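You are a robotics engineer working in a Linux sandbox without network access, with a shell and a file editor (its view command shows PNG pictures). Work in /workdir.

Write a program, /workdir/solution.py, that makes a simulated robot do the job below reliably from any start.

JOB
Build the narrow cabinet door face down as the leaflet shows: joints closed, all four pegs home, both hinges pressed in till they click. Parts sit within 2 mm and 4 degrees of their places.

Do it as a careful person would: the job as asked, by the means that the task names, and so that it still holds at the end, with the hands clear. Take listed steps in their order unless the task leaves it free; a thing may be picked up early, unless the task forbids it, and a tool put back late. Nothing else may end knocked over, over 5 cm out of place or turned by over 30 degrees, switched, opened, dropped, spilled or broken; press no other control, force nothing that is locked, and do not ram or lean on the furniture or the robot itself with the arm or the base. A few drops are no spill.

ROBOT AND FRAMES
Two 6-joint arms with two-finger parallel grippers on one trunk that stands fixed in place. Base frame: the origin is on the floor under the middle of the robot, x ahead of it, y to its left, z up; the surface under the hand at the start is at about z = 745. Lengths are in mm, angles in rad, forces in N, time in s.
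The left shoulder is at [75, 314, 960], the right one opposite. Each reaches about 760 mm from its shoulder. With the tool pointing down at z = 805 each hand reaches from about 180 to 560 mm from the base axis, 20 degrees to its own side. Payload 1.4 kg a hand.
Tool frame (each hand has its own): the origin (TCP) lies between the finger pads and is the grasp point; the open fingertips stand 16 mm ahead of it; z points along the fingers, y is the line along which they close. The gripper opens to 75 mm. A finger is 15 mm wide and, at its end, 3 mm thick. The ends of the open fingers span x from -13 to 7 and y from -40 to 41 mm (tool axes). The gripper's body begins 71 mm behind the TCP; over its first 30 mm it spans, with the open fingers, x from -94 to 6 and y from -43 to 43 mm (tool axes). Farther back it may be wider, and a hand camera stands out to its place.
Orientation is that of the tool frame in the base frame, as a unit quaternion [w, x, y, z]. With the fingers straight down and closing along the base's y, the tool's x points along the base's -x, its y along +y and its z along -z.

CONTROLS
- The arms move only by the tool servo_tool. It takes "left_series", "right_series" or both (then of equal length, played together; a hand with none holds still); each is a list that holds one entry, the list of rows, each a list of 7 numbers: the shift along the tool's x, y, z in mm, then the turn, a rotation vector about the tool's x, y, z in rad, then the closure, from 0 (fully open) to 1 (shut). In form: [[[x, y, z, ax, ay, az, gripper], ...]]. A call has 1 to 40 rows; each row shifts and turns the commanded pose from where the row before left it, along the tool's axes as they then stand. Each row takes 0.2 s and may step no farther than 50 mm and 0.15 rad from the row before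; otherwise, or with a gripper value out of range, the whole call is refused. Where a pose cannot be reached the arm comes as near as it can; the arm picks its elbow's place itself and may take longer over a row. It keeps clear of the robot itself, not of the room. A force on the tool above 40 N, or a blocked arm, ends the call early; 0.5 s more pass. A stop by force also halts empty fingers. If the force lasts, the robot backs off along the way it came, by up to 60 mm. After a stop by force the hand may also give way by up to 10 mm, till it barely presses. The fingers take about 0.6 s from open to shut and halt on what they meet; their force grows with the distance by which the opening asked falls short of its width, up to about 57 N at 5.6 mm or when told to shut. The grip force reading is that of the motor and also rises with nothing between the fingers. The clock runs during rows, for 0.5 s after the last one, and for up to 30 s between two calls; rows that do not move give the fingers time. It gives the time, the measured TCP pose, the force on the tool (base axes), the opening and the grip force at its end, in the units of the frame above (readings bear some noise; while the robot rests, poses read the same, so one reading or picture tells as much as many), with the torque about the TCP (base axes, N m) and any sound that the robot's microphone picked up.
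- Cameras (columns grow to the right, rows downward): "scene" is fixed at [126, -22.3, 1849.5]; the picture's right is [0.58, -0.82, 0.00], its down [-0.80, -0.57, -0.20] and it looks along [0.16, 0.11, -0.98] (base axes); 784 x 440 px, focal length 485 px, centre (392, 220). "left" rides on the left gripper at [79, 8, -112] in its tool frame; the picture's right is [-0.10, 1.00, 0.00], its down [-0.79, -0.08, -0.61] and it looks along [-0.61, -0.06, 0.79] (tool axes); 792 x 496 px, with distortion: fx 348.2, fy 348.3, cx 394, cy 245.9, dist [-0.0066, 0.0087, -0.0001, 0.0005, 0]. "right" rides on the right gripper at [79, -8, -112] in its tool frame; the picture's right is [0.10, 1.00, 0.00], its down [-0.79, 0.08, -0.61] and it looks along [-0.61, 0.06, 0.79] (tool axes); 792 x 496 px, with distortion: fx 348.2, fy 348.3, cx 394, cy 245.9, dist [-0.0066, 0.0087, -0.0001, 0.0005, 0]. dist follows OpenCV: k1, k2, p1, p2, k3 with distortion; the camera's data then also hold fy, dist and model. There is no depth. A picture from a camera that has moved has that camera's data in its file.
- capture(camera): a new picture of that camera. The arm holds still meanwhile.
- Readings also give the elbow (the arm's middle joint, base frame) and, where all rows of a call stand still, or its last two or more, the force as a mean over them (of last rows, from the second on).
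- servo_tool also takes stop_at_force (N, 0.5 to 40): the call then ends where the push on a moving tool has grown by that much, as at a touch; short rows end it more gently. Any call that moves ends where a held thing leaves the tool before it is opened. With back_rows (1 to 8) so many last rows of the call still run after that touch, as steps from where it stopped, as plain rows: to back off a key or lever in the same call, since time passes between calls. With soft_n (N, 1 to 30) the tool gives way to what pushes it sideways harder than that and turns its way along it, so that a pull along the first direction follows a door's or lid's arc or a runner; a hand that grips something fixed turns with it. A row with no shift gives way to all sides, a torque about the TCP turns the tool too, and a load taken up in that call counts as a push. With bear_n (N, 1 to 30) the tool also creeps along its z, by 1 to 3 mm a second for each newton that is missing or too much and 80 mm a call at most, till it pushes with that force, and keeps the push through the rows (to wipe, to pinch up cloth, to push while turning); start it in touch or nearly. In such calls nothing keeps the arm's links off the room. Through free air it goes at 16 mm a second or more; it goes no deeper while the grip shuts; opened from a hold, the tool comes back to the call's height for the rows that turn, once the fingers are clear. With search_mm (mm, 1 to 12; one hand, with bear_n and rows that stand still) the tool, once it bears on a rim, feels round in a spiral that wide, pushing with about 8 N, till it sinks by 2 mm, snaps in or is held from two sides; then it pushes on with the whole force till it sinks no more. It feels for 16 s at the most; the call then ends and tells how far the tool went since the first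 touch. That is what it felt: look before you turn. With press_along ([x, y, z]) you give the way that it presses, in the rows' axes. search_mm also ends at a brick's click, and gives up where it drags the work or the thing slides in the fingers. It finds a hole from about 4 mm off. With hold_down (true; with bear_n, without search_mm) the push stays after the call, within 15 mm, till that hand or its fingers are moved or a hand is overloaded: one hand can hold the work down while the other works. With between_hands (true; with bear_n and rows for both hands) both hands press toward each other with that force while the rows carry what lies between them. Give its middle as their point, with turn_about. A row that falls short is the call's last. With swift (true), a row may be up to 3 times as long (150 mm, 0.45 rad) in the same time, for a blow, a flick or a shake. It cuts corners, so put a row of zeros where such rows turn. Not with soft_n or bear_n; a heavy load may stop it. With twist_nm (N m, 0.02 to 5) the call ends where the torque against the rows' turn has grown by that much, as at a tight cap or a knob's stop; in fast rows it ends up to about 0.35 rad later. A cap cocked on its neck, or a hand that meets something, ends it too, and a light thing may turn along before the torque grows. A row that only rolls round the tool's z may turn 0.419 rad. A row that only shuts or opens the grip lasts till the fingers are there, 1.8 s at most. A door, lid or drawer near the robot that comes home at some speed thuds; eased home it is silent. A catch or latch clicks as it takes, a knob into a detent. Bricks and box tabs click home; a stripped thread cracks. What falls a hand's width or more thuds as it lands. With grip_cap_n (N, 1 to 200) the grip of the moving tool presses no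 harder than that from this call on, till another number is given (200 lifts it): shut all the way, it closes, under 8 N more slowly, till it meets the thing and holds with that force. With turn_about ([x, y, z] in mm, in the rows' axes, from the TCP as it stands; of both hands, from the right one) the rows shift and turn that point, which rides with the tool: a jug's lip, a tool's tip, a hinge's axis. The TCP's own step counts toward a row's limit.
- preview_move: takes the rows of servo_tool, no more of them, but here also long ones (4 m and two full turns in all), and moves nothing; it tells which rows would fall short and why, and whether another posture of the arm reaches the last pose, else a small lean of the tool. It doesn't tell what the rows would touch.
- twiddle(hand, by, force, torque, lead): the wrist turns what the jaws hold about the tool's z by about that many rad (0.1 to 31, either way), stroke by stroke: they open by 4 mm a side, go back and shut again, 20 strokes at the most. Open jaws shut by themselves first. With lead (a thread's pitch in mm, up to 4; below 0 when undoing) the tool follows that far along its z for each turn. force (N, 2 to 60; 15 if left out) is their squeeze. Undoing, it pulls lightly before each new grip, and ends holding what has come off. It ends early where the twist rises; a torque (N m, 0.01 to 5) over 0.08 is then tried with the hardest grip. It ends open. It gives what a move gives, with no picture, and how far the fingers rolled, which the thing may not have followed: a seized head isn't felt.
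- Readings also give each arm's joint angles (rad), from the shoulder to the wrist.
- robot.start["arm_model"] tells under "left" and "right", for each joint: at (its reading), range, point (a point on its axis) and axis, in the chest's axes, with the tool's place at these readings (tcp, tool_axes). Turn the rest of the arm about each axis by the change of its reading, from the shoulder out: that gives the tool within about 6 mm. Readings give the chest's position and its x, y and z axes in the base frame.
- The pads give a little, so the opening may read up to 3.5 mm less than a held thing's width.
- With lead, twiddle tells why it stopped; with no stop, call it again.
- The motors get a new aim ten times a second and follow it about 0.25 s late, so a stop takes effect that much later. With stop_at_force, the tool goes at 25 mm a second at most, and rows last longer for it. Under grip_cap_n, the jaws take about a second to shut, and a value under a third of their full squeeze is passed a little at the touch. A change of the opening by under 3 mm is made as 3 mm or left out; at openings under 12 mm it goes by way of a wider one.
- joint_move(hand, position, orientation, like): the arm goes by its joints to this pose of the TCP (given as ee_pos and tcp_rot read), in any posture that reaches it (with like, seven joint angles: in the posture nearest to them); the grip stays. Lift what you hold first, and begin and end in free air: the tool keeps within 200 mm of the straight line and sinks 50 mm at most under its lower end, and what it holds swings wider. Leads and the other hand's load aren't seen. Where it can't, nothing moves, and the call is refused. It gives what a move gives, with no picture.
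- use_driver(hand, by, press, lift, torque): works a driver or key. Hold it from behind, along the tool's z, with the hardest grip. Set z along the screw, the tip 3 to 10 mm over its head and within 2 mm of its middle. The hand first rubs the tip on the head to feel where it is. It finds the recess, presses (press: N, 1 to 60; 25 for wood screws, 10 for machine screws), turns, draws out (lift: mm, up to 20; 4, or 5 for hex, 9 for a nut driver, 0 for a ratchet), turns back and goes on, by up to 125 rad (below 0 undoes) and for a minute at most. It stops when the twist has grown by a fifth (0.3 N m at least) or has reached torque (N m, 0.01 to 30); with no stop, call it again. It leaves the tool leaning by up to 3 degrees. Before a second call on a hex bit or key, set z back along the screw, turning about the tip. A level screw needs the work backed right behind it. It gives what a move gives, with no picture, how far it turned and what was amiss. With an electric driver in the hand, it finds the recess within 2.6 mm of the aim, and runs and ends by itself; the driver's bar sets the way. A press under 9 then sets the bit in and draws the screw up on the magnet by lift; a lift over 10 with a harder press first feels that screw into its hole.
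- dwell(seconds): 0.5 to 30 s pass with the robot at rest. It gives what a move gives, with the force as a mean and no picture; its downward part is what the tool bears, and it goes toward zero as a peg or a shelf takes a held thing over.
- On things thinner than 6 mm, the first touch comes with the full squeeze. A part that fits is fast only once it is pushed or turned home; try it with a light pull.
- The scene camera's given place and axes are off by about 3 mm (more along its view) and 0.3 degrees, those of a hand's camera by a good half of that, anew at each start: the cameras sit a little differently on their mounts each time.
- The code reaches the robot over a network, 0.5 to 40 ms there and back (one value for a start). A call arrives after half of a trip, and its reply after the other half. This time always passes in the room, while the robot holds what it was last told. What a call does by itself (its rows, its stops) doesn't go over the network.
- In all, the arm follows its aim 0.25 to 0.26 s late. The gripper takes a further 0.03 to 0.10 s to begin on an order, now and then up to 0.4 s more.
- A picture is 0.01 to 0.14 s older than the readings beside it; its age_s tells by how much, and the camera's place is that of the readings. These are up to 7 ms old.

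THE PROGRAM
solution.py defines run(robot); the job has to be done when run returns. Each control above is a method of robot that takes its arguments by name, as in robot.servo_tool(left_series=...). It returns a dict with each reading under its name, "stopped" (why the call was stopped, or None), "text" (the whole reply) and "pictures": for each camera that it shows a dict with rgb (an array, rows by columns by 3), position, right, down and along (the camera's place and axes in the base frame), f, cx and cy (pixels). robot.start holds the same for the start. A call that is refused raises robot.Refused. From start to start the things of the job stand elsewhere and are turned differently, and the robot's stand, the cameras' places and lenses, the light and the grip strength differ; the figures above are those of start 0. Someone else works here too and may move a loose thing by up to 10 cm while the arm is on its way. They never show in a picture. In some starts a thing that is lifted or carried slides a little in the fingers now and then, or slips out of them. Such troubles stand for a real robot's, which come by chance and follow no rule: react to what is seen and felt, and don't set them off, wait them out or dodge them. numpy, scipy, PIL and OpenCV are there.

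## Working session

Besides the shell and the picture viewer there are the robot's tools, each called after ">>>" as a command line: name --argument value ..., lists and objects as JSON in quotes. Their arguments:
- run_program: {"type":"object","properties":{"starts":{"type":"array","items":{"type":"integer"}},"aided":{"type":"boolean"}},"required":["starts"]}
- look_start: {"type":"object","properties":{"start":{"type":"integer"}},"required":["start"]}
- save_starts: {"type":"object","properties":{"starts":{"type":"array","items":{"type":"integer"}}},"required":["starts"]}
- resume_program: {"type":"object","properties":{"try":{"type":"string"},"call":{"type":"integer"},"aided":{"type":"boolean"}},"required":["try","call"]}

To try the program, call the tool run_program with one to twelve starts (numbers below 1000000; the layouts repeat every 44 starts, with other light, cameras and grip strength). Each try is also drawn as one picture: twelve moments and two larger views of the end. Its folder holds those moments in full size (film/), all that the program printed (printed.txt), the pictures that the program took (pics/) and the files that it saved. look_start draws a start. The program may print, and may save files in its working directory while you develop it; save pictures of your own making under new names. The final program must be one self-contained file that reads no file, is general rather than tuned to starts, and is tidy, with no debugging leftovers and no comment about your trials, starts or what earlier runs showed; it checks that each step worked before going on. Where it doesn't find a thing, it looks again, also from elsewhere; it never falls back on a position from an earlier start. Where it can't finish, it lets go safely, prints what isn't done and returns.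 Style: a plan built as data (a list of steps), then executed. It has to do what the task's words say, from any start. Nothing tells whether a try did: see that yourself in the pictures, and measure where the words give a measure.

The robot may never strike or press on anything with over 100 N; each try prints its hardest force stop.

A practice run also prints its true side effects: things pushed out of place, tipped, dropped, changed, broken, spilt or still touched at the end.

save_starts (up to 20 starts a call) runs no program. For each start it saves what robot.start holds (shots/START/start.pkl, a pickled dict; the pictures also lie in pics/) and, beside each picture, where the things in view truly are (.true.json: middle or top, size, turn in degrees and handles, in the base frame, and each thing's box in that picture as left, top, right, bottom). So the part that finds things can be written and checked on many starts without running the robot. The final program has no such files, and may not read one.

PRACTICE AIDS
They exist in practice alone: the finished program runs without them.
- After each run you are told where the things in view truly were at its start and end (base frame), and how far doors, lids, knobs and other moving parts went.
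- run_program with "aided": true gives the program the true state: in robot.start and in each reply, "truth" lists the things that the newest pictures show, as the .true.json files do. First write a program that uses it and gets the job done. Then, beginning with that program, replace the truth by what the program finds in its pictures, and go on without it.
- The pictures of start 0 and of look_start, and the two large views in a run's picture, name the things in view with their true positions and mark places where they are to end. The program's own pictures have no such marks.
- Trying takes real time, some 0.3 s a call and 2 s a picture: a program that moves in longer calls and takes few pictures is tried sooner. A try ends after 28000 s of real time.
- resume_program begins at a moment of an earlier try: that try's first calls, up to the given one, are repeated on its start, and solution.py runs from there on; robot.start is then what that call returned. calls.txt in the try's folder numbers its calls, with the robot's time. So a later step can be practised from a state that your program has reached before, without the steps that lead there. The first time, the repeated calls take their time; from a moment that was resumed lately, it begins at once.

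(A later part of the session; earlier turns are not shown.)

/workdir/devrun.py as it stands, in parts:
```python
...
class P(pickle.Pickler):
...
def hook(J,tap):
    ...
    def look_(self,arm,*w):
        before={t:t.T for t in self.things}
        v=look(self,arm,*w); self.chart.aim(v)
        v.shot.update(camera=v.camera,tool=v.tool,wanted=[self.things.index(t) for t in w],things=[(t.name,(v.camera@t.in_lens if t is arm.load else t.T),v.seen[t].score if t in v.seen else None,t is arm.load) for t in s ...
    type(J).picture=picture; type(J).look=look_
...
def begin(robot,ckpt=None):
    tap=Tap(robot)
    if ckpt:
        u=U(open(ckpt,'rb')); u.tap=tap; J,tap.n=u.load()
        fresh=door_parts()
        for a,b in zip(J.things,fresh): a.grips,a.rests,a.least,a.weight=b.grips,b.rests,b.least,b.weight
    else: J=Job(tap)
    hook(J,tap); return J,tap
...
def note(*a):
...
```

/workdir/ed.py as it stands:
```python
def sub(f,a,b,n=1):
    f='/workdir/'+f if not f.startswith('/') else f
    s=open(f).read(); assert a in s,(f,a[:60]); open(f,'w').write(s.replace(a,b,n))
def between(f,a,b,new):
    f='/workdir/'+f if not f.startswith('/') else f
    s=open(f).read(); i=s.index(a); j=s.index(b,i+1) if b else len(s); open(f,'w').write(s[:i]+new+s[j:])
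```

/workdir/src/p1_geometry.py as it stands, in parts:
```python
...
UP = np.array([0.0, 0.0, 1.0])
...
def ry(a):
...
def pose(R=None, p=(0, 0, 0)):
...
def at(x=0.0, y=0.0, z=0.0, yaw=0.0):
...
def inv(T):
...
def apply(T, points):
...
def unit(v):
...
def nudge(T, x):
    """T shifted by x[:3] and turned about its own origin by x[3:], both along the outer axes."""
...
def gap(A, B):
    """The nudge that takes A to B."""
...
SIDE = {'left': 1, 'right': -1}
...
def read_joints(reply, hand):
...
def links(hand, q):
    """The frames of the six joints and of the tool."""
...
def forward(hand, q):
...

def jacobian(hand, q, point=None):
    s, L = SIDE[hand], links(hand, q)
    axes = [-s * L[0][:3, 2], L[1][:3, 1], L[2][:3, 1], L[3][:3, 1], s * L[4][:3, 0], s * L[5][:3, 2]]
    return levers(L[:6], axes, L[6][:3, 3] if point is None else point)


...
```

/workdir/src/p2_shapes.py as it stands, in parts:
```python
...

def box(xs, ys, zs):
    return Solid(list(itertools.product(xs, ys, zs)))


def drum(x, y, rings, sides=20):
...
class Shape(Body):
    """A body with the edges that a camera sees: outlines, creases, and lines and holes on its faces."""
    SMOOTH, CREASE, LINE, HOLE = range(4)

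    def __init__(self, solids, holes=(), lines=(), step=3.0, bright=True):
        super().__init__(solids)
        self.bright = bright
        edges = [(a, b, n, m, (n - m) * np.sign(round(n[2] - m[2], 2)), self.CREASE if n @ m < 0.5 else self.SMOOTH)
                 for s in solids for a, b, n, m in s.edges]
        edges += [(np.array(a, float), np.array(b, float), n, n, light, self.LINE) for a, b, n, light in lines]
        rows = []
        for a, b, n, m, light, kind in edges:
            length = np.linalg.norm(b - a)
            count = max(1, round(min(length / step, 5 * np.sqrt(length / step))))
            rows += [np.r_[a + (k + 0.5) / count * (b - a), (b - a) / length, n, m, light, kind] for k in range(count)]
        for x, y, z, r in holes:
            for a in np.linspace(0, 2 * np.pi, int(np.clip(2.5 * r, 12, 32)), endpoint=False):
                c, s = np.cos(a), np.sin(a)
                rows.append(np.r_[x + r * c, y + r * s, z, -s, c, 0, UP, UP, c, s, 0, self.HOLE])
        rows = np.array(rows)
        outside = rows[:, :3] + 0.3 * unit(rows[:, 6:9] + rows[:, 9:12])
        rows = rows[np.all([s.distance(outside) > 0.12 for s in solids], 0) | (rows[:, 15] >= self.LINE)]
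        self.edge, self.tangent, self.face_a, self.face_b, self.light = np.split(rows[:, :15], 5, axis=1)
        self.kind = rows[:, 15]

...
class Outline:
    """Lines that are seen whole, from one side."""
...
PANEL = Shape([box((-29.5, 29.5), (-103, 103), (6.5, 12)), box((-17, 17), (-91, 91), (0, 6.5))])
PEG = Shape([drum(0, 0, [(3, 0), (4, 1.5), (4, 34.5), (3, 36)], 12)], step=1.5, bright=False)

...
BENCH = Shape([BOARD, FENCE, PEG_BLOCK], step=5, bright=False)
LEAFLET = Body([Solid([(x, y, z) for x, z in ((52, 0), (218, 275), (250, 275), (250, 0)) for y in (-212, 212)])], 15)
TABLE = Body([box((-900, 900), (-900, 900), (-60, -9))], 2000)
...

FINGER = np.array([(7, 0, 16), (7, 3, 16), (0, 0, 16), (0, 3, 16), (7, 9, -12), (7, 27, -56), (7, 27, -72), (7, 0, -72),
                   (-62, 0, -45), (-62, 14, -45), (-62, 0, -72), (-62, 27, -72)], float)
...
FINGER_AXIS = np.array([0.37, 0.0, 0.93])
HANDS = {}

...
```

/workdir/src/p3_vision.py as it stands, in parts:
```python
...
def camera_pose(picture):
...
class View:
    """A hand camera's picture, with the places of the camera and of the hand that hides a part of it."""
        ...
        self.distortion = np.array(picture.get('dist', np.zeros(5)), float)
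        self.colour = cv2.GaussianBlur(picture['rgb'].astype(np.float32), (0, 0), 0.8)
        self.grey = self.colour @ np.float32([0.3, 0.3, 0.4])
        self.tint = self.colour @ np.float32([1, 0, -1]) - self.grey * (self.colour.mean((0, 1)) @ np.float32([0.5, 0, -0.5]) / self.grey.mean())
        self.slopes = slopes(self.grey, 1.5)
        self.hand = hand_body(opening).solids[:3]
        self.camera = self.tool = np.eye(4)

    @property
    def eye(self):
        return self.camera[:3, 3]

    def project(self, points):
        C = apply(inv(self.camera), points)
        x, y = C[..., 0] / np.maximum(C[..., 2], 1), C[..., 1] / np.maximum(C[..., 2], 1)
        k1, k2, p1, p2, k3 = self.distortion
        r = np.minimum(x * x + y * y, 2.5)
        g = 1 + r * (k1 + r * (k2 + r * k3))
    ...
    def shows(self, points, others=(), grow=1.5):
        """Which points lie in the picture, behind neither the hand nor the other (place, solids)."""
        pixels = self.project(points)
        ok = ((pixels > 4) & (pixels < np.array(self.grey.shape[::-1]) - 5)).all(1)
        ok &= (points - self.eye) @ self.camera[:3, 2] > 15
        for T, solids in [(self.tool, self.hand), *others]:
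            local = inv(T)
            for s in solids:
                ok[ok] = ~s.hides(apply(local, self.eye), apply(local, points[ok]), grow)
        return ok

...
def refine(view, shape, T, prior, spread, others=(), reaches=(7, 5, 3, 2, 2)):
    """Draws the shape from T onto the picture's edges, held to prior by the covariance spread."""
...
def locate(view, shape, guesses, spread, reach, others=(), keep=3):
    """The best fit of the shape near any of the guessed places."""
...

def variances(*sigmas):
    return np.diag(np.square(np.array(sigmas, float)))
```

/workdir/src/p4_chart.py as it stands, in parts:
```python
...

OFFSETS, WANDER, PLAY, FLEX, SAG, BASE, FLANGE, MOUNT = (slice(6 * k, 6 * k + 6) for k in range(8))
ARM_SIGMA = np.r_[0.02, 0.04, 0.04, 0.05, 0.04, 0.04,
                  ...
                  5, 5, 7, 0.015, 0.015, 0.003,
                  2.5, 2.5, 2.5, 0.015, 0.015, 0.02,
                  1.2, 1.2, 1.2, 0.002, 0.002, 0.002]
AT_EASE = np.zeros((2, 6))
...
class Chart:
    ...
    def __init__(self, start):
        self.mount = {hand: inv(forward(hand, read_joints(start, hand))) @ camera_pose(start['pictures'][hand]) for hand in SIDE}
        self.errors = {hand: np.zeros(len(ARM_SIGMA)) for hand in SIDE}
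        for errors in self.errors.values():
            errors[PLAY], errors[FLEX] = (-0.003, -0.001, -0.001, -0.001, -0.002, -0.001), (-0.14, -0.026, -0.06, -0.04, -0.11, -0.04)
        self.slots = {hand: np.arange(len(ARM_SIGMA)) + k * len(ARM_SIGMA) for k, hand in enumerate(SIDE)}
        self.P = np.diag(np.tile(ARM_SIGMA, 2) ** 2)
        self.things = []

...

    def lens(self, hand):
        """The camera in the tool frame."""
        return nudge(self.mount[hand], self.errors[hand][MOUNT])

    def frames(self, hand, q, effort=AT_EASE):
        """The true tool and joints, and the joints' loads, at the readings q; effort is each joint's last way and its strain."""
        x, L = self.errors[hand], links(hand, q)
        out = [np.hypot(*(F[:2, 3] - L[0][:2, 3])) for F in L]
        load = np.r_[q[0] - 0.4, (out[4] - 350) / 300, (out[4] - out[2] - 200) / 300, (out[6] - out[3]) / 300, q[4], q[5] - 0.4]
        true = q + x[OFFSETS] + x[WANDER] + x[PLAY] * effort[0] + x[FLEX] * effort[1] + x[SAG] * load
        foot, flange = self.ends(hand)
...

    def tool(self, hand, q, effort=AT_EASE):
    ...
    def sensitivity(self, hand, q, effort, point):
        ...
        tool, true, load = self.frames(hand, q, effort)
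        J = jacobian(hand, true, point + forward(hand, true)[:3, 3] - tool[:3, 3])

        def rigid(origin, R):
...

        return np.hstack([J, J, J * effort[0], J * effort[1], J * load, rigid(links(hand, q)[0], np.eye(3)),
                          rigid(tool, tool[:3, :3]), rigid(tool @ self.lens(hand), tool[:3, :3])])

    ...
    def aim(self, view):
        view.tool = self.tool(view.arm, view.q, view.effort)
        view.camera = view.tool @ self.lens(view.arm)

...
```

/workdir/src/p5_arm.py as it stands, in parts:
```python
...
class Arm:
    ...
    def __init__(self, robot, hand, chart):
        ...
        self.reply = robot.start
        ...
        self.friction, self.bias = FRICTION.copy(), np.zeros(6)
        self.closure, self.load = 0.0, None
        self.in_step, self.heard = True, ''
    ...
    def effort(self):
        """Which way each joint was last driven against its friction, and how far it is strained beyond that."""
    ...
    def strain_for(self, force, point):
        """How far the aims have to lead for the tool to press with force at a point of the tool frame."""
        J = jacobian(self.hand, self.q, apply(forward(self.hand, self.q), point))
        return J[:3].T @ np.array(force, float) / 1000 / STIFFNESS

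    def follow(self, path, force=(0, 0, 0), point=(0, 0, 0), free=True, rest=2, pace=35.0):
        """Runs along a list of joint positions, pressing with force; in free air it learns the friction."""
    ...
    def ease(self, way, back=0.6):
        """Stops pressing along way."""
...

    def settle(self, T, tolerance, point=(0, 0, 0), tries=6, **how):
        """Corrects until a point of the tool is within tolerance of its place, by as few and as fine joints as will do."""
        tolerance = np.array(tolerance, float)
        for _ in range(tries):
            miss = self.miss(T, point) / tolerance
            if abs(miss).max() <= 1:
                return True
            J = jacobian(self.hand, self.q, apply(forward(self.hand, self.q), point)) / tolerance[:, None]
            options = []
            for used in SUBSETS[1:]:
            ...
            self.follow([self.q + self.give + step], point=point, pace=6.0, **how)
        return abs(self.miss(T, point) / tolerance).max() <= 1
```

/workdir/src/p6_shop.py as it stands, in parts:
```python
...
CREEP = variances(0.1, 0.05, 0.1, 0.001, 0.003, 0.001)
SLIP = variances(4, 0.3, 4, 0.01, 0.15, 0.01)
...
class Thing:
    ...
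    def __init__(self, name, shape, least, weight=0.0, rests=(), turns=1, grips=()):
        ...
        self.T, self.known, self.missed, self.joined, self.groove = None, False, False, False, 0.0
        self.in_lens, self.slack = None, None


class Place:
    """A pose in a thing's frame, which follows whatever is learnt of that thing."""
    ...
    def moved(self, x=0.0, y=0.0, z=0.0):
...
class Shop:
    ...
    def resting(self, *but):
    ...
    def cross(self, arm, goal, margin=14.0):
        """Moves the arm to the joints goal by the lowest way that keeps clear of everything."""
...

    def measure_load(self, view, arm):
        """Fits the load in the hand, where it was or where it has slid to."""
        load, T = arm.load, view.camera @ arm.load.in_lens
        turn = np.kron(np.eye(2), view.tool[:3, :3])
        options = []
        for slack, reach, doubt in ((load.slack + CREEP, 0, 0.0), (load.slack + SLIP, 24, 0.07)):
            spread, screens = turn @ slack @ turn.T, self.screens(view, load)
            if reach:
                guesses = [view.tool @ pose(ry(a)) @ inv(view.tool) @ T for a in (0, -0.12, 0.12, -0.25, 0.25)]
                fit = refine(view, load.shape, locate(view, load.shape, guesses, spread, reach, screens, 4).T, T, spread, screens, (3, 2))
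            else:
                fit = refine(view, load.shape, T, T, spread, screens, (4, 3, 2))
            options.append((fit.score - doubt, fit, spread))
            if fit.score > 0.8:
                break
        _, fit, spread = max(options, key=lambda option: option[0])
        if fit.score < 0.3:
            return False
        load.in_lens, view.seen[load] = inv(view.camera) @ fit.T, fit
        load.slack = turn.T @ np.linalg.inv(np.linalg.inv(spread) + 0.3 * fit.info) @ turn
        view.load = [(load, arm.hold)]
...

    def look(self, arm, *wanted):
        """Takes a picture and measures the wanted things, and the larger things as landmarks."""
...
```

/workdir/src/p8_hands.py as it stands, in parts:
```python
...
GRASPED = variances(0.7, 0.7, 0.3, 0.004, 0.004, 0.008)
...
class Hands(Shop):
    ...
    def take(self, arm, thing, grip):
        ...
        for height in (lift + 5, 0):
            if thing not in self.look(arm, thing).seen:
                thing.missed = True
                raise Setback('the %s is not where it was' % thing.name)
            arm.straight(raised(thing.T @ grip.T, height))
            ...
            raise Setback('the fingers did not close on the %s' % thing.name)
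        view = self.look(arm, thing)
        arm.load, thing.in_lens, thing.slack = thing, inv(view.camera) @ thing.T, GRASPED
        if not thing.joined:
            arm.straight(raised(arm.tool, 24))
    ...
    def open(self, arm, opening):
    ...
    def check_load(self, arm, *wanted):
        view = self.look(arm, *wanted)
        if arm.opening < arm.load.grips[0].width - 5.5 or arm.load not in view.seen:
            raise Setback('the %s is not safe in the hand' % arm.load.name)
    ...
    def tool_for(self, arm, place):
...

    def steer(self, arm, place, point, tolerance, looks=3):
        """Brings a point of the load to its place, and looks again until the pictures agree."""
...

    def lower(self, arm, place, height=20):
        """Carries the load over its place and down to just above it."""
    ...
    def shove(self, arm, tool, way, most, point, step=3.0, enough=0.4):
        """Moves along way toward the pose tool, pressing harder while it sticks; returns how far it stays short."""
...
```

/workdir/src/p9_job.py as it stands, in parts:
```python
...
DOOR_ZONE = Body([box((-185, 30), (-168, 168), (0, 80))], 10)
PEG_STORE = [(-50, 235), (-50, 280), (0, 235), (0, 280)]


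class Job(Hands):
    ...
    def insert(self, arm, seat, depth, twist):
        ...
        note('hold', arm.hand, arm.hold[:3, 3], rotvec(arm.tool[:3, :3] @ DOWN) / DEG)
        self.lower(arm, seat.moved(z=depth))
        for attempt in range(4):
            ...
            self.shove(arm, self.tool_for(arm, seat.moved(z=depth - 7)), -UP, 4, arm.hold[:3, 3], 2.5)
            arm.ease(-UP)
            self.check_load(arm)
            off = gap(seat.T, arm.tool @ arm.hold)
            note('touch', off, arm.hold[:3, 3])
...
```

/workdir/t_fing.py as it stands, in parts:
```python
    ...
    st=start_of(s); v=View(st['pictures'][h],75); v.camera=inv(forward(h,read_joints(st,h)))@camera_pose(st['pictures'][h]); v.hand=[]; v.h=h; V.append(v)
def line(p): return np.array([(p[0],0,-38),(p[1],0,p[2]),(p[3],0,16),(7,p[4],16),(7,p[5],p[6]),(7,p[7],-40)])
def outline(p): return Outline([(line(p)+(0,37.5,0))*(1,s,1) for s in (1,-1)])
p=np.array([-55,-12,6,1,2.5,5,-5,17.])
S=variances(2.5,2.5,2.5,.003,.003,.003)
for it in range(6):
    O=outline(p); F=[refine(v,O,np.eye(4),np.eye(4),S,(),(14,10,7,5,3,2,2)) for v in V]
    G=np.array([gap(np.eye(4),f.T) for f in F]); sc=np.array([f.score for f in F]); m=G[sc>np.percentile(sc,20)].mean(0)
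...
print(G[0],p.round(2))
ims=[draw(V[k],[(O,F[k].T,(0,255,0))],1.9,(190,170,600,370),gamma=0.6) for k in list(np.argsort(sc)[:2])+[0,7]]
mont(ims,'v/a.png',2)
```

View /workdir/v/a.png

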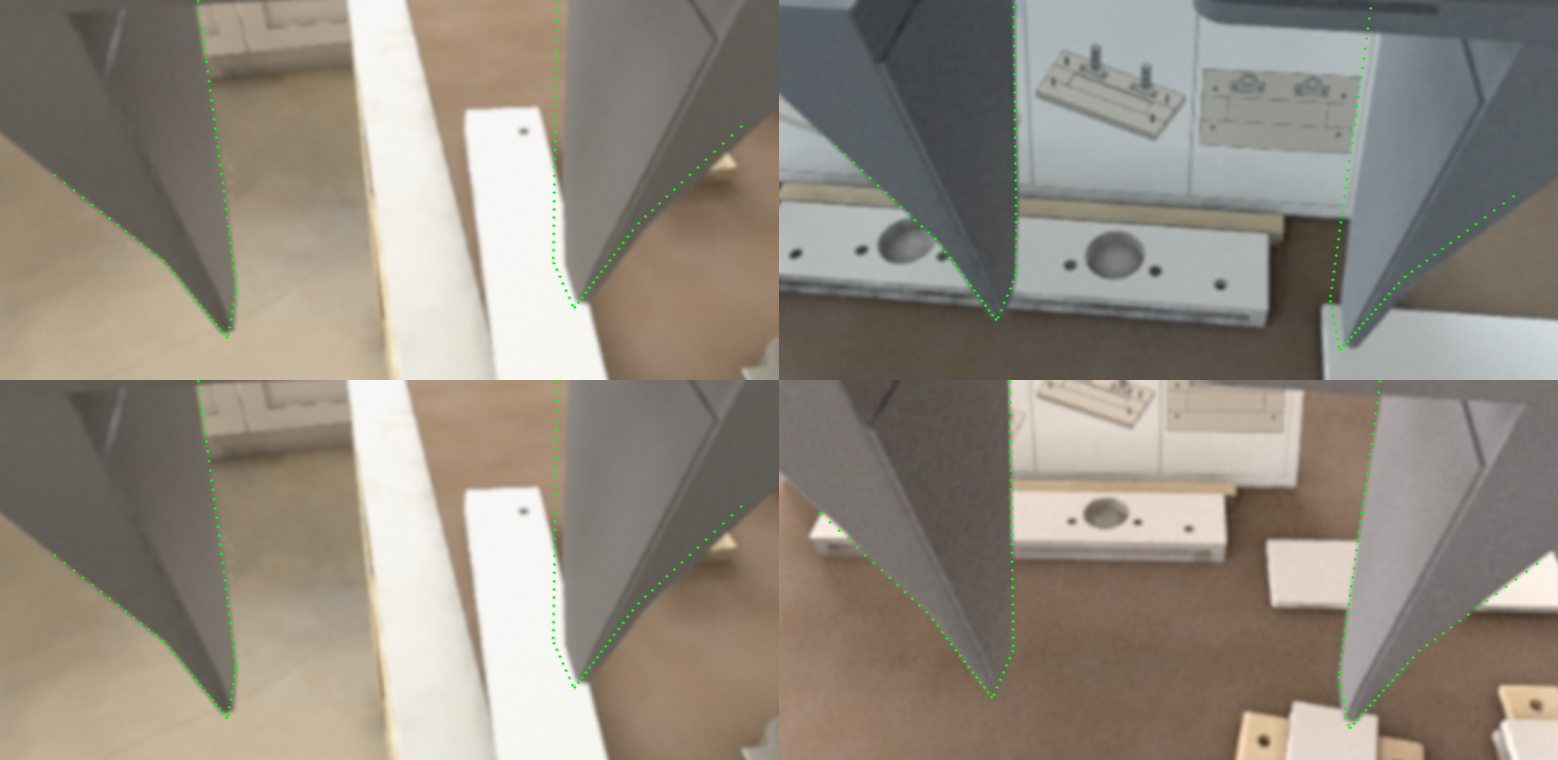

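```bash
cd /workdir; python3 - <<'EOF'
from ed import *
sub('t_fing.py','''def line(p): return np.array([(p[0],0,-38),(p[1],0,p[2]),(p[3],0,16),(7,p[4],16),(7,p[5],p[6]),(7,p[7],-40)])''','''def line(p): return np.array([(p[0],0,-38),(p[1],0,p[2]),(7,0.5,p[3]),(7,p[4],p[3]),(7,p[5],p[6]),(7,p[7],-40)])''')
sub('t_fing.py','p=np.array([-55,-12,6,1,2.5,5,-5,17.])','p=np.array([-49.5,-6.5,15.5,16,2.5,7.1,-13.6,18.1])')
sub('t_fing.py','F=[refine(v,O,np.eye(4),np.eye(4),S,(),(14,10,7,5,3,2,2)) for v in V]','F=[locate(v,O,[at(-.55*d,0,.83*d) for d in (-4,-2,0,2,4)],S,12,(),5) for v in V]; F=[refine(v,O,f.T,np.eye(4),S,(),(3,2)) for v,f in zip(V,F)]')
sub('t_fing.py','range(6)','range(4)'); sub('t_fing.py','(it<5)','1')
sub('t_fing.py','1.9,(190,170,600,370)','2.6,(250,180,545,290)')
EOF
rm -f v/a.png; time python3 t_fing.py
```

```text
0 [-49.5  -6.5  15.5  16.    2.5   7.1 -13.6  18.1] score [0.43 0.49 0.55] mean [ 0.18 -0.08 -0.64] std [1.53 1.34 1.63]
1 [-44.4  -5.4  16.6  14.    2.    7.  -13.5  18.2] score [0.6  0.7  0.77] mean [ 0.08 -0.11 -0.21] std [1.57 1.35 1.68]
2 [-43.6  -5.6  16.5  13.7   2.1   6.9 -13.2  18.1] score [0.64 0.72 0.79] mean [-0.   -0.1   0.02] std [1.58 1.35 1.73]
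3 [-43.3  -5.9  16.4  14.    2.1   7.  -13.2  18.2] score [0.64 0.72 0.79] mean [-0.05 -0.13  0.08] std [1.58 1.35 1.74]
left [-0.27 -0.27 -0.12 -0.   -0.    0.  ] [1.43 1.27 1.91 0.   0.   0.  ]
right [ 0.26 -0.09  0.26  0.   -0.    0.  ] [1.68 1.41 1.54 0.   0.   0.  ]
[-0.32 -4.41 -2.3  -0.   -0.    0.  ] [-43.3   -5.86  16.41  13.7    2.14   6.95 -13.12  18.16]
real	0m27.283s
user	0m29.518s
sys	0m0.927s
```

View /workdir/v/a.png

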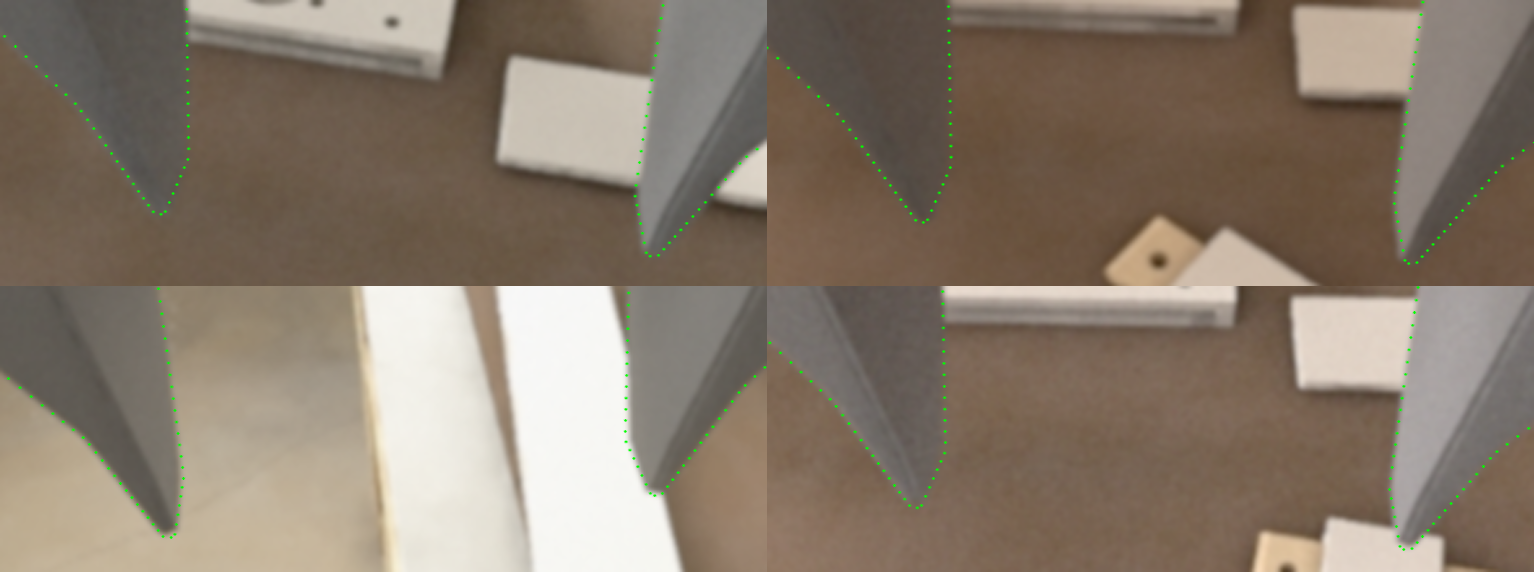

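```bash
cd /workdir; cat > /tmp/e1.py <<'EOF'
from ed import *
between('src/p2_shapes.py','FINGER = np.array','HANDS = {}','''FINGER = np.array([(7, 0, 15), (7, 2.5, 15), (-6, 0, 16.4), (-6, 2.5, 16.4), (7, 25, -56), (7, 27, -72), (7, 0, -72),
                   (-60, 0, -50), (-60, 14, -50), (-62, 0, -72), (-62, 27, -72)], float)
FINGER_OUTLINE = np.array([(-43.3, 0, -38), (-5.9, 0, 16.4), (7, 0.5, 13.8), (7, 2.1, 13.8), (7, 7, -13.2), (7, 18.2, -40)])
FINGERTIP = np.array([0.5, 0.0, 15.7])
FINGER_AXIS = np.array([0.3, 0.0, 0.954])
''')
sub('src/p2_shapes.py','''def box(xs''','''class Blot:
    """A dark hole, in front of which a dark thing's outline cannot be told."""

    def __init__(self, x, y, z, radius):
        self.centre, self.radius = np.array([x, y, z], float), radius

    def hides(self, eye, points, grow):
        return np.linalg.norm(np.cross(unit(points - eye), self.centre - eye), axis=1) < self.radius + grow


def box(xs''')
sub('src/p2_shapes.py','''        self.bright = bright
''','''        self.bright, self.blots = bright, [Blot(*hole) for hole in holes]
''')
sub('src/p2_shapes.py','PEG = Shape([drum(0, 0, [(3, 0), (4, 1.5), (4, 34.5), (3, 36)], 12)], step=1.5, bright=False)','PEG = Shape([drum(0, 0, [(2.8, 0), (4, 2), (4, 34), (2.8, 36)], 12)], [(0, 0, 36, 2.9)], step=1.5, bright=False)')
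sub('src/p2_shapes.py','''LEAFLET = ''','''PEG_STORE = [(-50, 235), (-50, 280), (0, 235), (0, 280)]
BENCH.blots = [Blot(x, y, 12, 4.6) for x, y in PEG_STORE]
LEAFLET = ''')
sub('src/p9_job.py','''PEG_STORE = [(-50, 235), (-50, 280), (0, 235), (0, 280)]
''','')
sub('src/p3_vision.py','''def variances(''','''def sight_mount(start, hand):
    """The camera in the tool frame, corrected by where it sees its own fingers."""
    opening = start[hand + '_opening']
    view = View(start['pictures'][hand], opening)
    view.camera, view.hand = inv(forward(hand, read_joints(start, hand))) @ camera_pose(start['pictures'][hand]), []
    fingers = Outline([(FINGER_OUTLINE + (0, opening / 2, 0)) * (1, s, 1) for s in (1, -1)])
    spread = variances(2.5, 2.5, 2.5, 0.003, 0.003, 0.003)
    fit = locate(view, fingers, [at(-0.55 * d, 0, 0.83 * d) for d in range(-6, 7, 2)], spread, 16, (), 7)
    fit = refine(view, fingers, fit.T, np.eye(4), spread, (), (3, 2))
    return inv(fit.T) @ view.camera if fit.score > 0.5 else view.camera


def variances(''')
f='src/p4_chart.py'
sub(f,'BASE, FLANGE, MOUNT = (slice(6 * k, 6 * k + 6) for k in range(8))','BASE, FLANGE = (slice(6 * k, 6 * k + 6) for k in range(7))')
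sub(f,'''0.015, 0.015, 0.02,
                  1.2, 1.2, 1.2, 0.002, 0.002, 0.002]''','''0.015, 0.015, 0.02]''')
sub(f,"inv(forward(hand, read_joints(start, hand))) @ camera_pose(start['pictures'][hand]) for","sight_mount(start, hand) for")
between(f,'    def lens(self','    def frames(','')
sub(f,'''rigid(links(hand, q)[0], np.eye(3)),
                          rigid(tool, tool[:3, :3]), rigid(tool @ self.lens(hand), tool[:3, :3])])''','''rigid(links(hand, q)[0], np.eye(3)),
                          rigid(tool, tool[:3, :3])])''')
sub(f,'self.lens(view.arm)','self.mount[view.arm]')
f='src/p5_arm.py'
between(f,'''    @property
    def hold(''','''    @property
    def opening''','')
sub(f,'self.closure, self.load = 0.0, None','self.closure, self.load, self.hold = 0.0, None, np.eye(4)')
sub(f,'''    def settle(self, T, tolerance, point=(0, 0, 0), tries=6, **how):
        """Corrects until a point of the tool is within tolerance of its place, by as few and as fine joints as will do."""
        tolerance = np.array(tolerance, float)
        for _ in range(tries):
            miss = self.miss(T, point) / tolerance
            if abs(miss).max() <= 1:
                return True
            J = jacobian(self.hand, self.q, apply(forward(self.hand, self.q), point)) / tolerance[:, None]
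''','''    def rates(self, point):
        """How a point of the tool moves with each joint."""
        return jacobian(self.hand, self.q + self.chart.errors[self.hand][OFFSETS], None, point)

    def fall(self, point):
        """How a point of the tool moves for each mm that the shoulder alone lowers it."""
        return self.rates(point)[:3, 1] / -self.rates(point)[2, 1]

    def stoop(self, drop, point):
        """Lowers a point of the tool gently by the shoulder alone, so that it stays on a known arc."""
        floor = apply(self.tool, point)[2] - drop
        for extra in (0, 2, 5):
            left = apply(self.tool, point)[2] - floor
            if left > 0.8:
                self.follow([self.q + self.give + np.eye(6)[1] * (left + extra) / -self.rates(point)[2, 1]], free=False, pace=4.0)

    def astray(self, T, tolerance, point, way=UP):
        """The miss in tolerances, and the weights that give it; the first two are taken across way."""
        weights = np.eye(6)
        weights[:2, 2] = -way[:2] / way[2]
        weights /= np.array(tolerance, float)[:, None]
        return weights @ self.miss(T, point), weights

    def settle(self, T, tolerance, point=(0, 0, 0), way=UP, tries=7, **how):
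        """Corrects until a point of the tool is within tolerance of its place, by as few and as fine joints as will do."""
        for _ in range(tries):
            miss, weights = self.astray(T, tolerance, point, way)
            if abs(miss).max() <= 1:
                return True
            J = weights @ self.rates(point)
''')
sub(f,'return abs(self.miss(T, point) / tolerance).max() <= 1','return abs(self.astray(T, tolerance, point, way)[0]).max() <= 1')
sub(f,'''        J = jacobian(self.hand, self.q, apply(forward(self.hand, self.q), point))
        return J[:3].T @''','''        return self.rates(point)[:3].T @''')
sub(f,'OFFSETS], None, point)','OFFSETS], point)')
sub('src/p1_geometry.py','''def jacobian(hand, q, point=None):''','''def jacobian(hand, q, point):
    """How a point of the tool frame moves and turns with each joint."""''')
sub('src/p1_geometry.py','L[6][:3, 3] if point is None else point)','apply(L[6], point))')
sub('src/p4_chart.py','jacobian(hand, true, point + forward(hand, true)[:3, 3] - tool[:3, 3])','jacobian(hand, true, (point - tool[:3, 3]) @ forward(hand, true)[:3, :3])')
f='src/p6_shop.py'
sub(f,'''        self.in_lens, self.slack = None, None
''','''        self.slack = None
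''')
between(f,'    def measure_load(','    def look(self','''    def measure_load(self, view, arm):
        """Fits the load in the hand, where it was or where it has slid to."""
        load, T = arm.load, view.tool @ arm.hold
        turn, screens = np.kron(np.eye(2), view.tool[:3, :3]), self.screens(view, load)
        if load.shape is PEG:
            screens += [(thing.T, thing.shape.blots) for thing in self.resting() + [self.bench] if thing.shape is not PEG]
        spread = turn @ (load.slack + CREEP) @ turn.T
        fit = refine(view, load.shape, T, T, spread, screens, (4, 3, 2))
        if fit.score < 0.75:
            wide = turn @ (load.slack + SLIP) @ turn.T
            guesses = [view.tool @ pose(ry(a)) @ arm.hold for a in (0, -0.12, 0.12, -0.25, 0.25)]
            slid = refine(view, load.shape, locate(view, load.shape, guesses, wide, 24, screens, 4).T, T, wide, screens, (3, 2))
            if slid.score > max(fit.score + 0.1, 0.45) and slid.count > 0.7 * fit.count:
                fit, spread = slid, wide
        if fit.score > 0.3:
            arm.hold, load.T, view.seen[load] = inv(view.tool) @ fit.T, fit.T, fit
            load.slack = turn.T @ np.linalg.inv(np.linalg.inv(spread) + 0.3 * fit.info) @ turn
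            view.load = [(load, arm.hold)]

''')
f='src/p7_parts.py'
sub(f,'(height - 3.0 - 3.5 * abs(np.sin(pitch)))','(height - 3.0 - 6.5 * abs(np.sin(pitch)))')
sub(f,'(0, 0, 30.5), 7, 8,','(0, 0, 31), 7 - abs(pitch) / 25, 8,')
f='src/p8_hands.py'
sub(f,'''        view = self.look(arm, thing)
        arm.load, thing.in_lens, thing.slack = thing, inv(view.camera) @ thing.T, GRASPED
''','''        self.look(arm, thing)
        arm.load, arm.hold, thing.slack = thing, inv(arm.tool) @ thing.T, GRASPED * (1 if thing.shape.bright else 4)
''')
sub(f,'or arm.load not in view.seen:','or arm.load not in view.seen and arm.load.shape is not PEG:')
between(f,'    def steer(','    def lower(','''    def steer(self, arm, place, point, tolerance, way=UP, looks=3):
        """Brings a point of the load to its place, and looks again until the pictures agree."""
        for _ in range(looks):
            arm.settle(self.tool_for(arm, place), tolerance, apply(arm.hold, point), way)
            self.check_load(arm)
            if abs(arm.astray(self.tool_for(arm, place), tolerance, apply(arm.hold, point), way)[0]).max() < 1.3:
                return True
        return False

''')
sub('src/p3_vision.py','''        for T, solids in [(self.tool, self.hand), *others]:
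            local = inv(T)
            for s in solids:
                ok[ok] = ~s.hides(apply(local, self.eye), apply(local, points[ok]), grow)''','''        for T, solids in [(self.tool, self.hand), *others]:
            local = inv(T)
            for s in solids:
                ok[ok] = ~s.hides(apply(local, self.eye), apply(local, points[ok]), grow - (solids is self.hand))''')
between('src/p9_job.py','''        self.lower(arm, seat.moved(z=depth))''','''            arm.ease(-UP)
            self.check_load(arm)
            off = gap(seat.T''','''        self.lower(arm, seat.moved(z=depth + 1), 16)
        for attempt in range(4):
            fall = arm.fall(arm.hold[:3, 3])
            over = Place(seat.base, at(*(depth * UP - 3 * fall) @ seat.base.T[:3, :3]) @ seat.offset)
            ok = self.steer(arm, over, (0, 0, 0), (0.35, 0.35, 1.2, 0.02, 0.02, twist), fall)
            note('over', ok, gap(over.T, arm.tool @ arm.hold), arm.hold[:3, 3], np.sqrt(np.diag(thing.slack))[:3])
            arm.stoop(arm.load.T[2, 3] - seat.T[2, 3] - depth + 4, arm.hold[:3, 3])
            note('stooped', gap(seat.T, arm.tool @ arm.hold), arm.effort[1], arm.force)
            self.shove(arm, self.tool_for(arm, seat.moved(z=depth - 7)), -UP, 4, arm.hold[:3, 3], 2.5)
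''')
sub('devrun.py','(v.camera@t.in_lens if t is arm.load else t.T)','(v.tool@arm.hold if t is arm.load else t.T)')
sub('devrun.py','''        fresh=door_parts()''','''        c=J.chart
        if len(c.errors['left'])==48:
            st=pickle.load(open(os.path.dirname(ckpt)+'/log.pkl','rb'))['start']
            drop=np.r_[c.slots['left'][42:],c.slots['right'][42:]]; keep=np.delete(np.arange(len(c.P)),drop); new={k:i for i,k in enumerate(keep)}
            c.P=c.P[np.ix_(keep,keep)]
            for h in SIDE:
                old=nudge(c.mount[h],c.errors[h][42:]); c.mount[h]=sight_mount(st,h); c.errors[h]=c.errors[h][:42]
                c.errors[h][FLANGE]=gap(np.eye(4),nudge(np.eye(4),c.errors[h][FLANGE])@old@inv(c.mount[h]))
            c.slots={k:np.array([new[i] for i in v if i in new]) for k,v in c.slots.items()}
            for a in J.arms: a.hold=np.eye(4)
        fresh=door_parts()''')
EOF
PYTHONPATH=/workdir python3 /tmp/e1.py; grep -n "in_lens\|lens(\|MOUNT" src/*.py; python3 -c "
import sys; sys.path.insert(0,'src'); from p9_job import *; print(len(hinge_grips()))"
```

```text
144
```

>>> resume_program --try "017_start0" --call 274 --aided true

```text
start 0: the program ran to its end; ended at 670 s after 165 calls; force stops 0; side effects: none; picture: runs/020_start0/film.png
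truly, at the start (base frame, mm): bored stile middle [501.0, 46.0, 763.0], turned -90.0 degrees; plain stile middle [367.0, 427.0, 763.0], turned -6.0 degrees; door rail middle [266.0, -87.0, 763.0], turned -81.0 degrees; door rail middle [310.0, -289.0, 763.0], turned 90.0 degrees; raised door panel middle [455.0, -239.0, 760.0], turned -90.0 degrees; walnut peg middle [451.0, 326.0, 772.0], turned -90.0 degrees; walnut peg middle [451.0, 281.0, 772.0], turned -90.0 degrees; walnut peg middle [501.0, 326.0, 772.0], turned -90.0 degrees; walnut peg middle [501.0, 281.0, 772.0], turned -90.0 degrees; press-in hinge middle [290.0, 304.0, 790.0], turned -90.0 degrees; press-in hinge middle [224.0, 250.0, 760.0], turned -89.0 degrees; door layout board middle [488.0, 46.0, 756.0], turned -90.0 degrees; cabinet door leaflet middle [651.0, 46.0, 887.0], turned -90.0 degrees
truly, at the end (base frame, mm): bored stile middle [505.0, 45.0, 763.0], turned -90.0 degrees; plain stile middle [405.0, 46.0, 763.0], turned 90.0 degrees; door rail middle [456.0, 170.0, 763.0], turned -90.0 degrees; door rail middle [455.0, -78.0, 763.0], turned 90.0 degrees; raised door panel middle [457.0, 47.0, 760.0], turned -90.0 degrees; walnut peg middle [451.0, 326.0, 772.0], turned -90.0 degrees; walnut peg middle [493.0, -79.0, 775.0], turned -87.0 degrees; walnut peg middle [501.0, 326.0, 772.0], turned -90.0 degrees; walnut peg middle [494.0, 169.0, 775.0], turned -75.0 degrees; press-in hinge middle [290.0, 304.0, 790.0], turned -90.0 degrees; press-in hinge middle [223.0, 250.0, 760.0], turned -89.0 degrees; door layout board middle [488.0, 46.0, 756.0], turned -90.0 degrees; cabinet door leaflet middle [651.0, 46.0, 887.0], turned -90.0 degrees
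```

```bash
cd /workdir; cut -c1-160 runs/020_start0/notes.txt | head -90
```

```text
[274] STEP far left peg
[284] hold left [ 3.89  0.38 40.23] [ -1.41  -9.28 -15.48]
[293] over True [-0.82 -0.16 -1.11 -0.   -0.   -0.01] [ 3.8   0.48 40.26] [0.61 0.33 0.6 ]
[295] stooped [-0.32  0.81 12.05  0.01  0.01 -0.  ] [0. 0. 0. 0. 0. 0.] [ 1.17 -0.32 -0.67]
[295] shove 0.05 0.00 [ 0.3 -0.8 -0.1 -6.7 -9.7  1.5] [0. 0. 0.] [ 1.17 -0.32 -0.67]
[297] touch [-0.31  0.56 11.92  0.01  0.01  0.  ] [ 3.8   0.48 40.26]
[297] shove 14.92 0.00 [  0.3  -0.6 -14.9  -5.8  -9.3  -0.7] [0. 0. 0.] [ 0.17  0.16 -0.8 ]
[298] shove 13.37 0.00 [ -0.2   0.1 -13.4  -1.9  -4.2  -0.3] [0. 0. 0.] [-2.    0.5   0.14]
[299] shove 12.91 1.00 [  0.7   0.3 -12.9  -0.4  -6.9   0.1] [0. 0. 0.] [-2.07  0.92  0.33]
[300] shove 9.68 1.00 [-0.9  0.2 -9.7  0.5  4.  -0.2] [0. 0. 0.] [-2.53  0.86  0.37]
[301] shove 5.68 0.60 [ 0.6 -0.2 -5.7 -1.3 -2.9 -2.4] [0. 0. 0.] [ 0.45 -0.29 -1.73]
[302] shove 5.93 1.81 [ 0.7 -0.3 -5.9 -1.2 -2.1 -1.9] [0. 0. 0.] [-0.08  0.28 -5.5 ]
[303] shove 6.05 3.44 [ 0.6 -0.3 -6.1 -1.4 -1.7  0.1] [0. 0. 0.] [ 0.39  0.55 -6.92]
[304] shove 6.05 5.65 [ 0.2 -0.7 -6.1 -3.7 -1.5 -0.2] [0. 0. 0.] [ 1.6  -0.36 -7.56]
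[305] shove 5.78 8.63 [ 0.8 -0.6 -5.8 -3.  -3.2 -0.1] [0. 0. 0.] [ 1.65 -0.54 -9.44]
[306] shove 6.79 12.64 [ 0.6 -0.3 -6.8 -1.3 -1.7  0.1] [0. 0. 0.] [  0.85  -0.2  -12.9 ]
[307] shove 6.68 18.07 [ 0.9 -0.5 -6.7 -1.9 -2.5  3.3] [0. 0. 0.] [  0.11  -0.19 -17.31]
[308] shove 6.77 25.40 [ 1.2 -0.5 -6.8 -1.5 -2.9  2.1] [0. 0. 0.] [  0.67  -0.   -22.77]
[309] shove 3.96 25.40 [  2.6  -0.9  -4.   -4.7 -14.9   2.1] [ 0.18 -0.07  0.  ] [  2.73  -1.26 -27.89]
[310] shove 5.65 25.40 [ 1.5 -0.6 -5.6 -1.1 -2.3  2.2] [ 0.56 -0.2   0.  ] [  0.2   -0.21 -23.76]
[311] shove 2.49 25.40 [ 0.1 -0.5 -2.5 -4.  -8.   1.9] [ 0.79 -0.29  0.  ] [  3.44  -1.55 -27.83]
[312] shove 2.69 35.28 [-0.1 -1.8 -2.7  1.5  7.  -1.1] [ 0.4  -0.14  0.  ] [ -0.    -0.06 -24.37]
[312] heard 
[314] pressed [ 1.17  0.21 -1.21 -0.   -0.01  0.01] [ 3.8   0.48 40.26]
[317] left [ 1.83 -0.37 -0.13  0.   -0.    0.01]
[317] TRUTH boredsti [506, 46, 763] y0 t0; plainsti [406, 46, 763] y180 t0; walnupeg [451, 326, 772] y0 t0; walnupeg [451, 281, 772] y0 t0; walnupeg [501, 326, 
[317] ckpt s5 call 317
[317] STEP far right peg
[327] hold left [15.16  0.49 37.07] [-11.52 -29.11 -44.89]
[336] over True [-0.06 -0.01 -0.83  0.   -0.01  0.01] [15.06  0.46 37.09] [0.55 0.26 0.59]
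[339] stooped [ 1.86  0.47 18.69  0.01 -0.01  0.01] [ 0.    0.02  0.   -0.    0.    0.  ] [ 1.6  -1.82 -3.85]
[339] shove 6.69 0.00 [ -1.9  -0.5  -6.7  -7.9  11.4 -11.3] [0. 0. 0.] [ 1.6  -1.82 -3.85]
[340] shove 6.19 0.00 [-1.6  0.  -6.2 -2.2  5.9 -6.3] [-0.28 -0.07  0.  ] [ 1.58 -2.22 -4.5 ]
[341] shove 6.02 0.00 [-0.5  0.2 -6.  -0.2  3.8 -1.2] [-0.51 -0.07  0.  ] [-2.52  1.72 -1.03]
[342] shove 3.76 0.00 [ 1.6  0.6 -3.8  2.4 -2.7  5. ] [-0.26 -0.03  0.  ] [ 0.2  -0.33 -0.7 ]
[343] shove 3.63 0.00 [ 0.1  0.4 -3.6  5.4 -3.9 -2.1] [-0.02  0.05  0.  ] [ 1.52 -1.1  -0.45]
[344] shove 1.64 0.00 [-0.4 -0.1 -1.6  3.7  4.7 -4.2] [-0.01  0.03  0.  ] [ 0.08 -0.13 -0.69]
[345] shove 0.96 0.00 [ 0.5  1.5 -1.   1.7  4.6  1.9] [-0.01  0.01  0.  ] [ 1.73 -2.25 -0.14]
[346] shove 0.94 0.00 [-0.3  0.7 -0.9  1.4  5.2  2.1] [0.06 0.24 0.  ] [ 2.16 -1.14 -0.34]
[347] shove -0.55 0.00 [ 0.2  1.   0.5  1.1 -0.3  0. ] [0.03 0.12 0.  ] [ 3.01 -2.19 -0.19]
[349] touch [ 0.34 -0.41 11.45 -0.   -0.    0.  ] [15.06  0.42 37.08]
[349] shove 14.45 0.00 [ -0.3   0.4 -14.5   0.1   0.7  -1.2] [0. 0. 0.] [ 2.71 -2.12 -0.04]
[350] shove 13.70 0.00 [  0.4   0.6 -13.7   4.    0.7  -1.6] [0. 0. 0.] [ 0.17  0.29 -0.79]
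[351] shove 13.50 1.00 [ -0.2   0.7 -13.5   2.4   2.   -0.4] [0. 0. 0.] [ 1.78 -0.85 -0.3 ]
[352] shove 10.97 1.00 [ -0.2   0.3 -11.    0.2   0.8  -0.9] [0. 0. 0.] [ 1.52 -0.92 -0.51]
[353] shove 7.26 0.60 [ 0.2 -0.5 -7.3  0.1  3.6 -2. ] [0. 0. 0.] [-0.31  0.72 -0.71]
[354] shove 5.59 0.60 [ 0.2  0.1 -5.6  0.6  0.9 -0.8] [0. 0. 0.] [ 1.69 -1.61 -0.98]
[355] shove 4.47 0.60 [ 0.7  0.2 -4.5  0.9 -1.7  0.4] [0. 0. 0.] [ 3.19 -1.97 -1.29]
[356] shove 5.15 1.81 [ 0.9 -0.5 -5.2 -0.   1.   0.2] [0. 0. 0.] [ 0.99 -0.84 -4.66]
[357] shove 5.64 3.44 [ 0.2  0.1 -5.6  1.1  2.1  0.3] [0. 0. 0.] [ 2.42 -1.19 -5.71]
[358] shove 5.34 5.65 [ 0.2  0.1 -5.3  0.7  1.5  0.3] [0. 0. 0.] [ 3.59 -2.05 -5.44]
[359] shove 5.44 8.63 [ 0.1 -0.3 -5.4 -0.2  3.2 -0.7] [0. 0. 0.] [ 2.1  -1.51 -8.41]
[360] shove 4.90 12.64 [ 1.   0.  -4.9 -0.2 -1.5  3.5] [0. 0. 0.] [  3.53  -2.8  -11.68]
[361] shove 6.11 18.07 [ 0.5  0.  -6.1 -1.8 -1.9  1.5] [0. 0. 0.] [  3.56  -2.67 -16.45]
[362] shove 4.33 18.07 [  2.6  -2.7  -4.3 -10.1  -7.8  -2.5] [0. 0. 0.] [  2.8   -1.69 -22.99]
[363] shove 5.57 18.07 [ 1.1 -0.9 -5.6 -4.4 -3.6 -1.3] [ 0.4  -0.41  0.  ] [  4.18  -3.47 -22.09]
[364] shove 4.42 18.07 [ 2.5 -2.  -4.4 -7.4 -7.5 -1.3] [ 0.56 -0.54  0.  ] [  2.94  -2.27 -23.01]
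[365] shove 6.27 18.07 [ 0.7  0.2 -6.3 -0.7 -2.7 -0. ] [ 0.94 -0.84  0.  ] [  4.05  -3.08 -21.86]
[366] shove 3.75 18.07 [ 3.  -1.8 -3.8 -5.9 -8.2  0.9] [ 0.47 -0.42  0.  ] [  2.82  -1.99 -24.3 ]
[367] shove 5.82 18.07 [ 0.9  0.2 -5.8 -0.4 -2.7  0.2] [ 0.92 -0.69  0.  ] [  4.43  -3.58 -22.43]
[368] shove 3.79 18.07 [ 2.  -3.  -3.8 -5.7 -8.2 -1.8] [ 0.46 -0.35  0.  ] [  2.58  -1.87 -23.86]
[369] shove 5.67 18.07 [ 0.9 -0.5 -5.7 -1.6 -4.1  2.6] [ 0.76 -0.8   0.  ] [  4.32  -3.86 -22.19]
[370] shove 4.65 18.07 [ 1.6 -2.2 -4.7 -6.6 -5.1 -0.5] [ 0.38 -0.4   0.  ] [  3.14  -2.75 -23.72]
[371] shove 5.77 18.07 [ 0.5 -1.2 -5.8 -6.2 -5.9 -2.6] [ 0.62 -0.72  0.  ] [  4.14  -4.56 -21.91]
[372] shove 5.64 18.07 [ 0.8 -1.1 -5.6  0.6  0.3 -0.5] [ 0.7  -0.91  0.  ] [ -0.32  -0.13 -17.14]
[373] shove 5.98 18.07 [ 0.4 -1.6 -6.  -5.8 -2.6  0.1] [ 0.82 -1.07  0.  ] [  2.65  -4.38 -20.82]
[374] shove 5.92 18.07 [ 0.5 -1.2 -5.9 -2.6 -2.2 -0.2] [ 0.89 -1.31  0.  ] [  2.03  -3.29 -22.24]
[375] shove 3.97 18.07 [ 2.  -2.4 -4.  -6.4 -6.9 -0.2] [ 0.89 -1.31  0.  ] [  2.52  -3.45 -22.83]
[376] shove 5.26 25.40 [ 1.9 -0.7 -5.3 -5.6 -2.8  1.7] [ 0.89 -1.31  0.  ] [  3.46  -5.   -24.01]
[377] SETBACK far right peg: the left arm was stopped: stopped in row 8 (left hand): the arm was blocked; the commanded pose is now the measured one
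[395] hold right [ 2.45  0.04 40.24] [ 3.54 -8.65 44.85]
[404] over True [-0.19 -0.31 -1.02  0.    0.   -0.  ] [ 2.03  0.03 40.18] [0.64 0.72 0.59]
[407] stooped [-2.2   1.1  16.77  0.01  0.01  0.  ] [ 0.    0.02  0.    0.    0.   -0.  ] [-0.21  0.2  -0.54]
[407] shove 4.77 0.00 [ 2.2 -1.1 -4.8 -6.2 -7.8 -0.3] [0. 0. 0.] [-0.21  0.2  -0.54]
[408] shove 5.63 0.00 [-1.3 -1.2 -5.6 -4.   4.9 -1.4] [ 0.33 -0.17  0.  ] [ 0.96  0.18 -0.79]
[409] shove 5.16 0.00 [-1.  -0.7 -5.2 -1.7  4.8 -1.1] [ 0.14 -0.35  0.  ] [ 0.52  0.12 -0.3 ]
[410] shove 2.68 0.00 [-0.6  0.1 -2.7  3.   6.6 -1.4] [ 0.07 -0.17  0.  ] [-0.36 -0.62 -0.57]
[411] shove 2.57 1.00 [-0.7  0.3 -2.6  1.   3.6  0.1] [ 0.04 -0.09  0.  ] [ 2.47  0.77 -0.17]
[412] shove 0.16 1.00 [-0.   0.3 -0.2 -1.5  3.8 -0. ] [ 0.02 -0.04  0.  ] [-0.58 -0.65 -0.83]
[414] touch [ 0.42  0.33 12.11  0.   -0.    0.  ] [ 2.03  0.03 40.18]
[414] shove 15.11 0.00 [ -0.4  -0.3 -15.1  -3.    3.7  -1.2] [0. 0. 0.] [ 1.58  0.7  -0.35]
[415] shove 14.98 1.00 [ -0.8   0.3 -15.    0.3   4.3  -0.5] [0. 0. 0.] [3.25 1.06 0.24]
[416] shove 15.67 2.35 [ -1.   -0.6 -15.7  -3.5   4.4  -0.8] [0. 0. 0.] [ 2.35  1.12 -0.15]
[417] shove 12.48 2.35 [ -0.7   0.3 -12.5   1.3   1.8  -0.1] [0. 0. 0.] [ 2.18  0.55 -0.97]
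[418] shove 6.13 1.41 [ 1.5  0.7 -6.1 -1.  -0.9 -0.5] [0. 0. 0.] [-0.58 -0.45 -1.16]
[419] shove 5.96 1.41 [ 0.7  0.3 -6.  -1.9  0.1 -0.4] [0.22 0.11 0.  ] [ 2.67  0.93 -0.16]
[420] shove 6.05 2.90 [ 1.2  0.5 -6.  -1.7 -0.4 -0.3] [0.11 0.06 0.  ] [ 1.01  0.04 -0.33]
[421] shove 4.26 2.90 [ 1.   0.7 -4.3  0.2 -1.7 -0.1] [0.29 0.14 0.  ] [ 1.91  0.09 -0.79]
[422] shove 4.40 4.92 [ 0.9  0.7 -4.4 -0.5 -0.4 -0. ] [0.29 0.14 0.  ] [ 1.8   0.24 -3.34]
[423] shove 4.19 7.64 [ 1.1  0.5 -4.2 -0.9 -2.1 -0.1] [0.29 0.14 0.  ] [ 2.43  0.18 -6.08]
```

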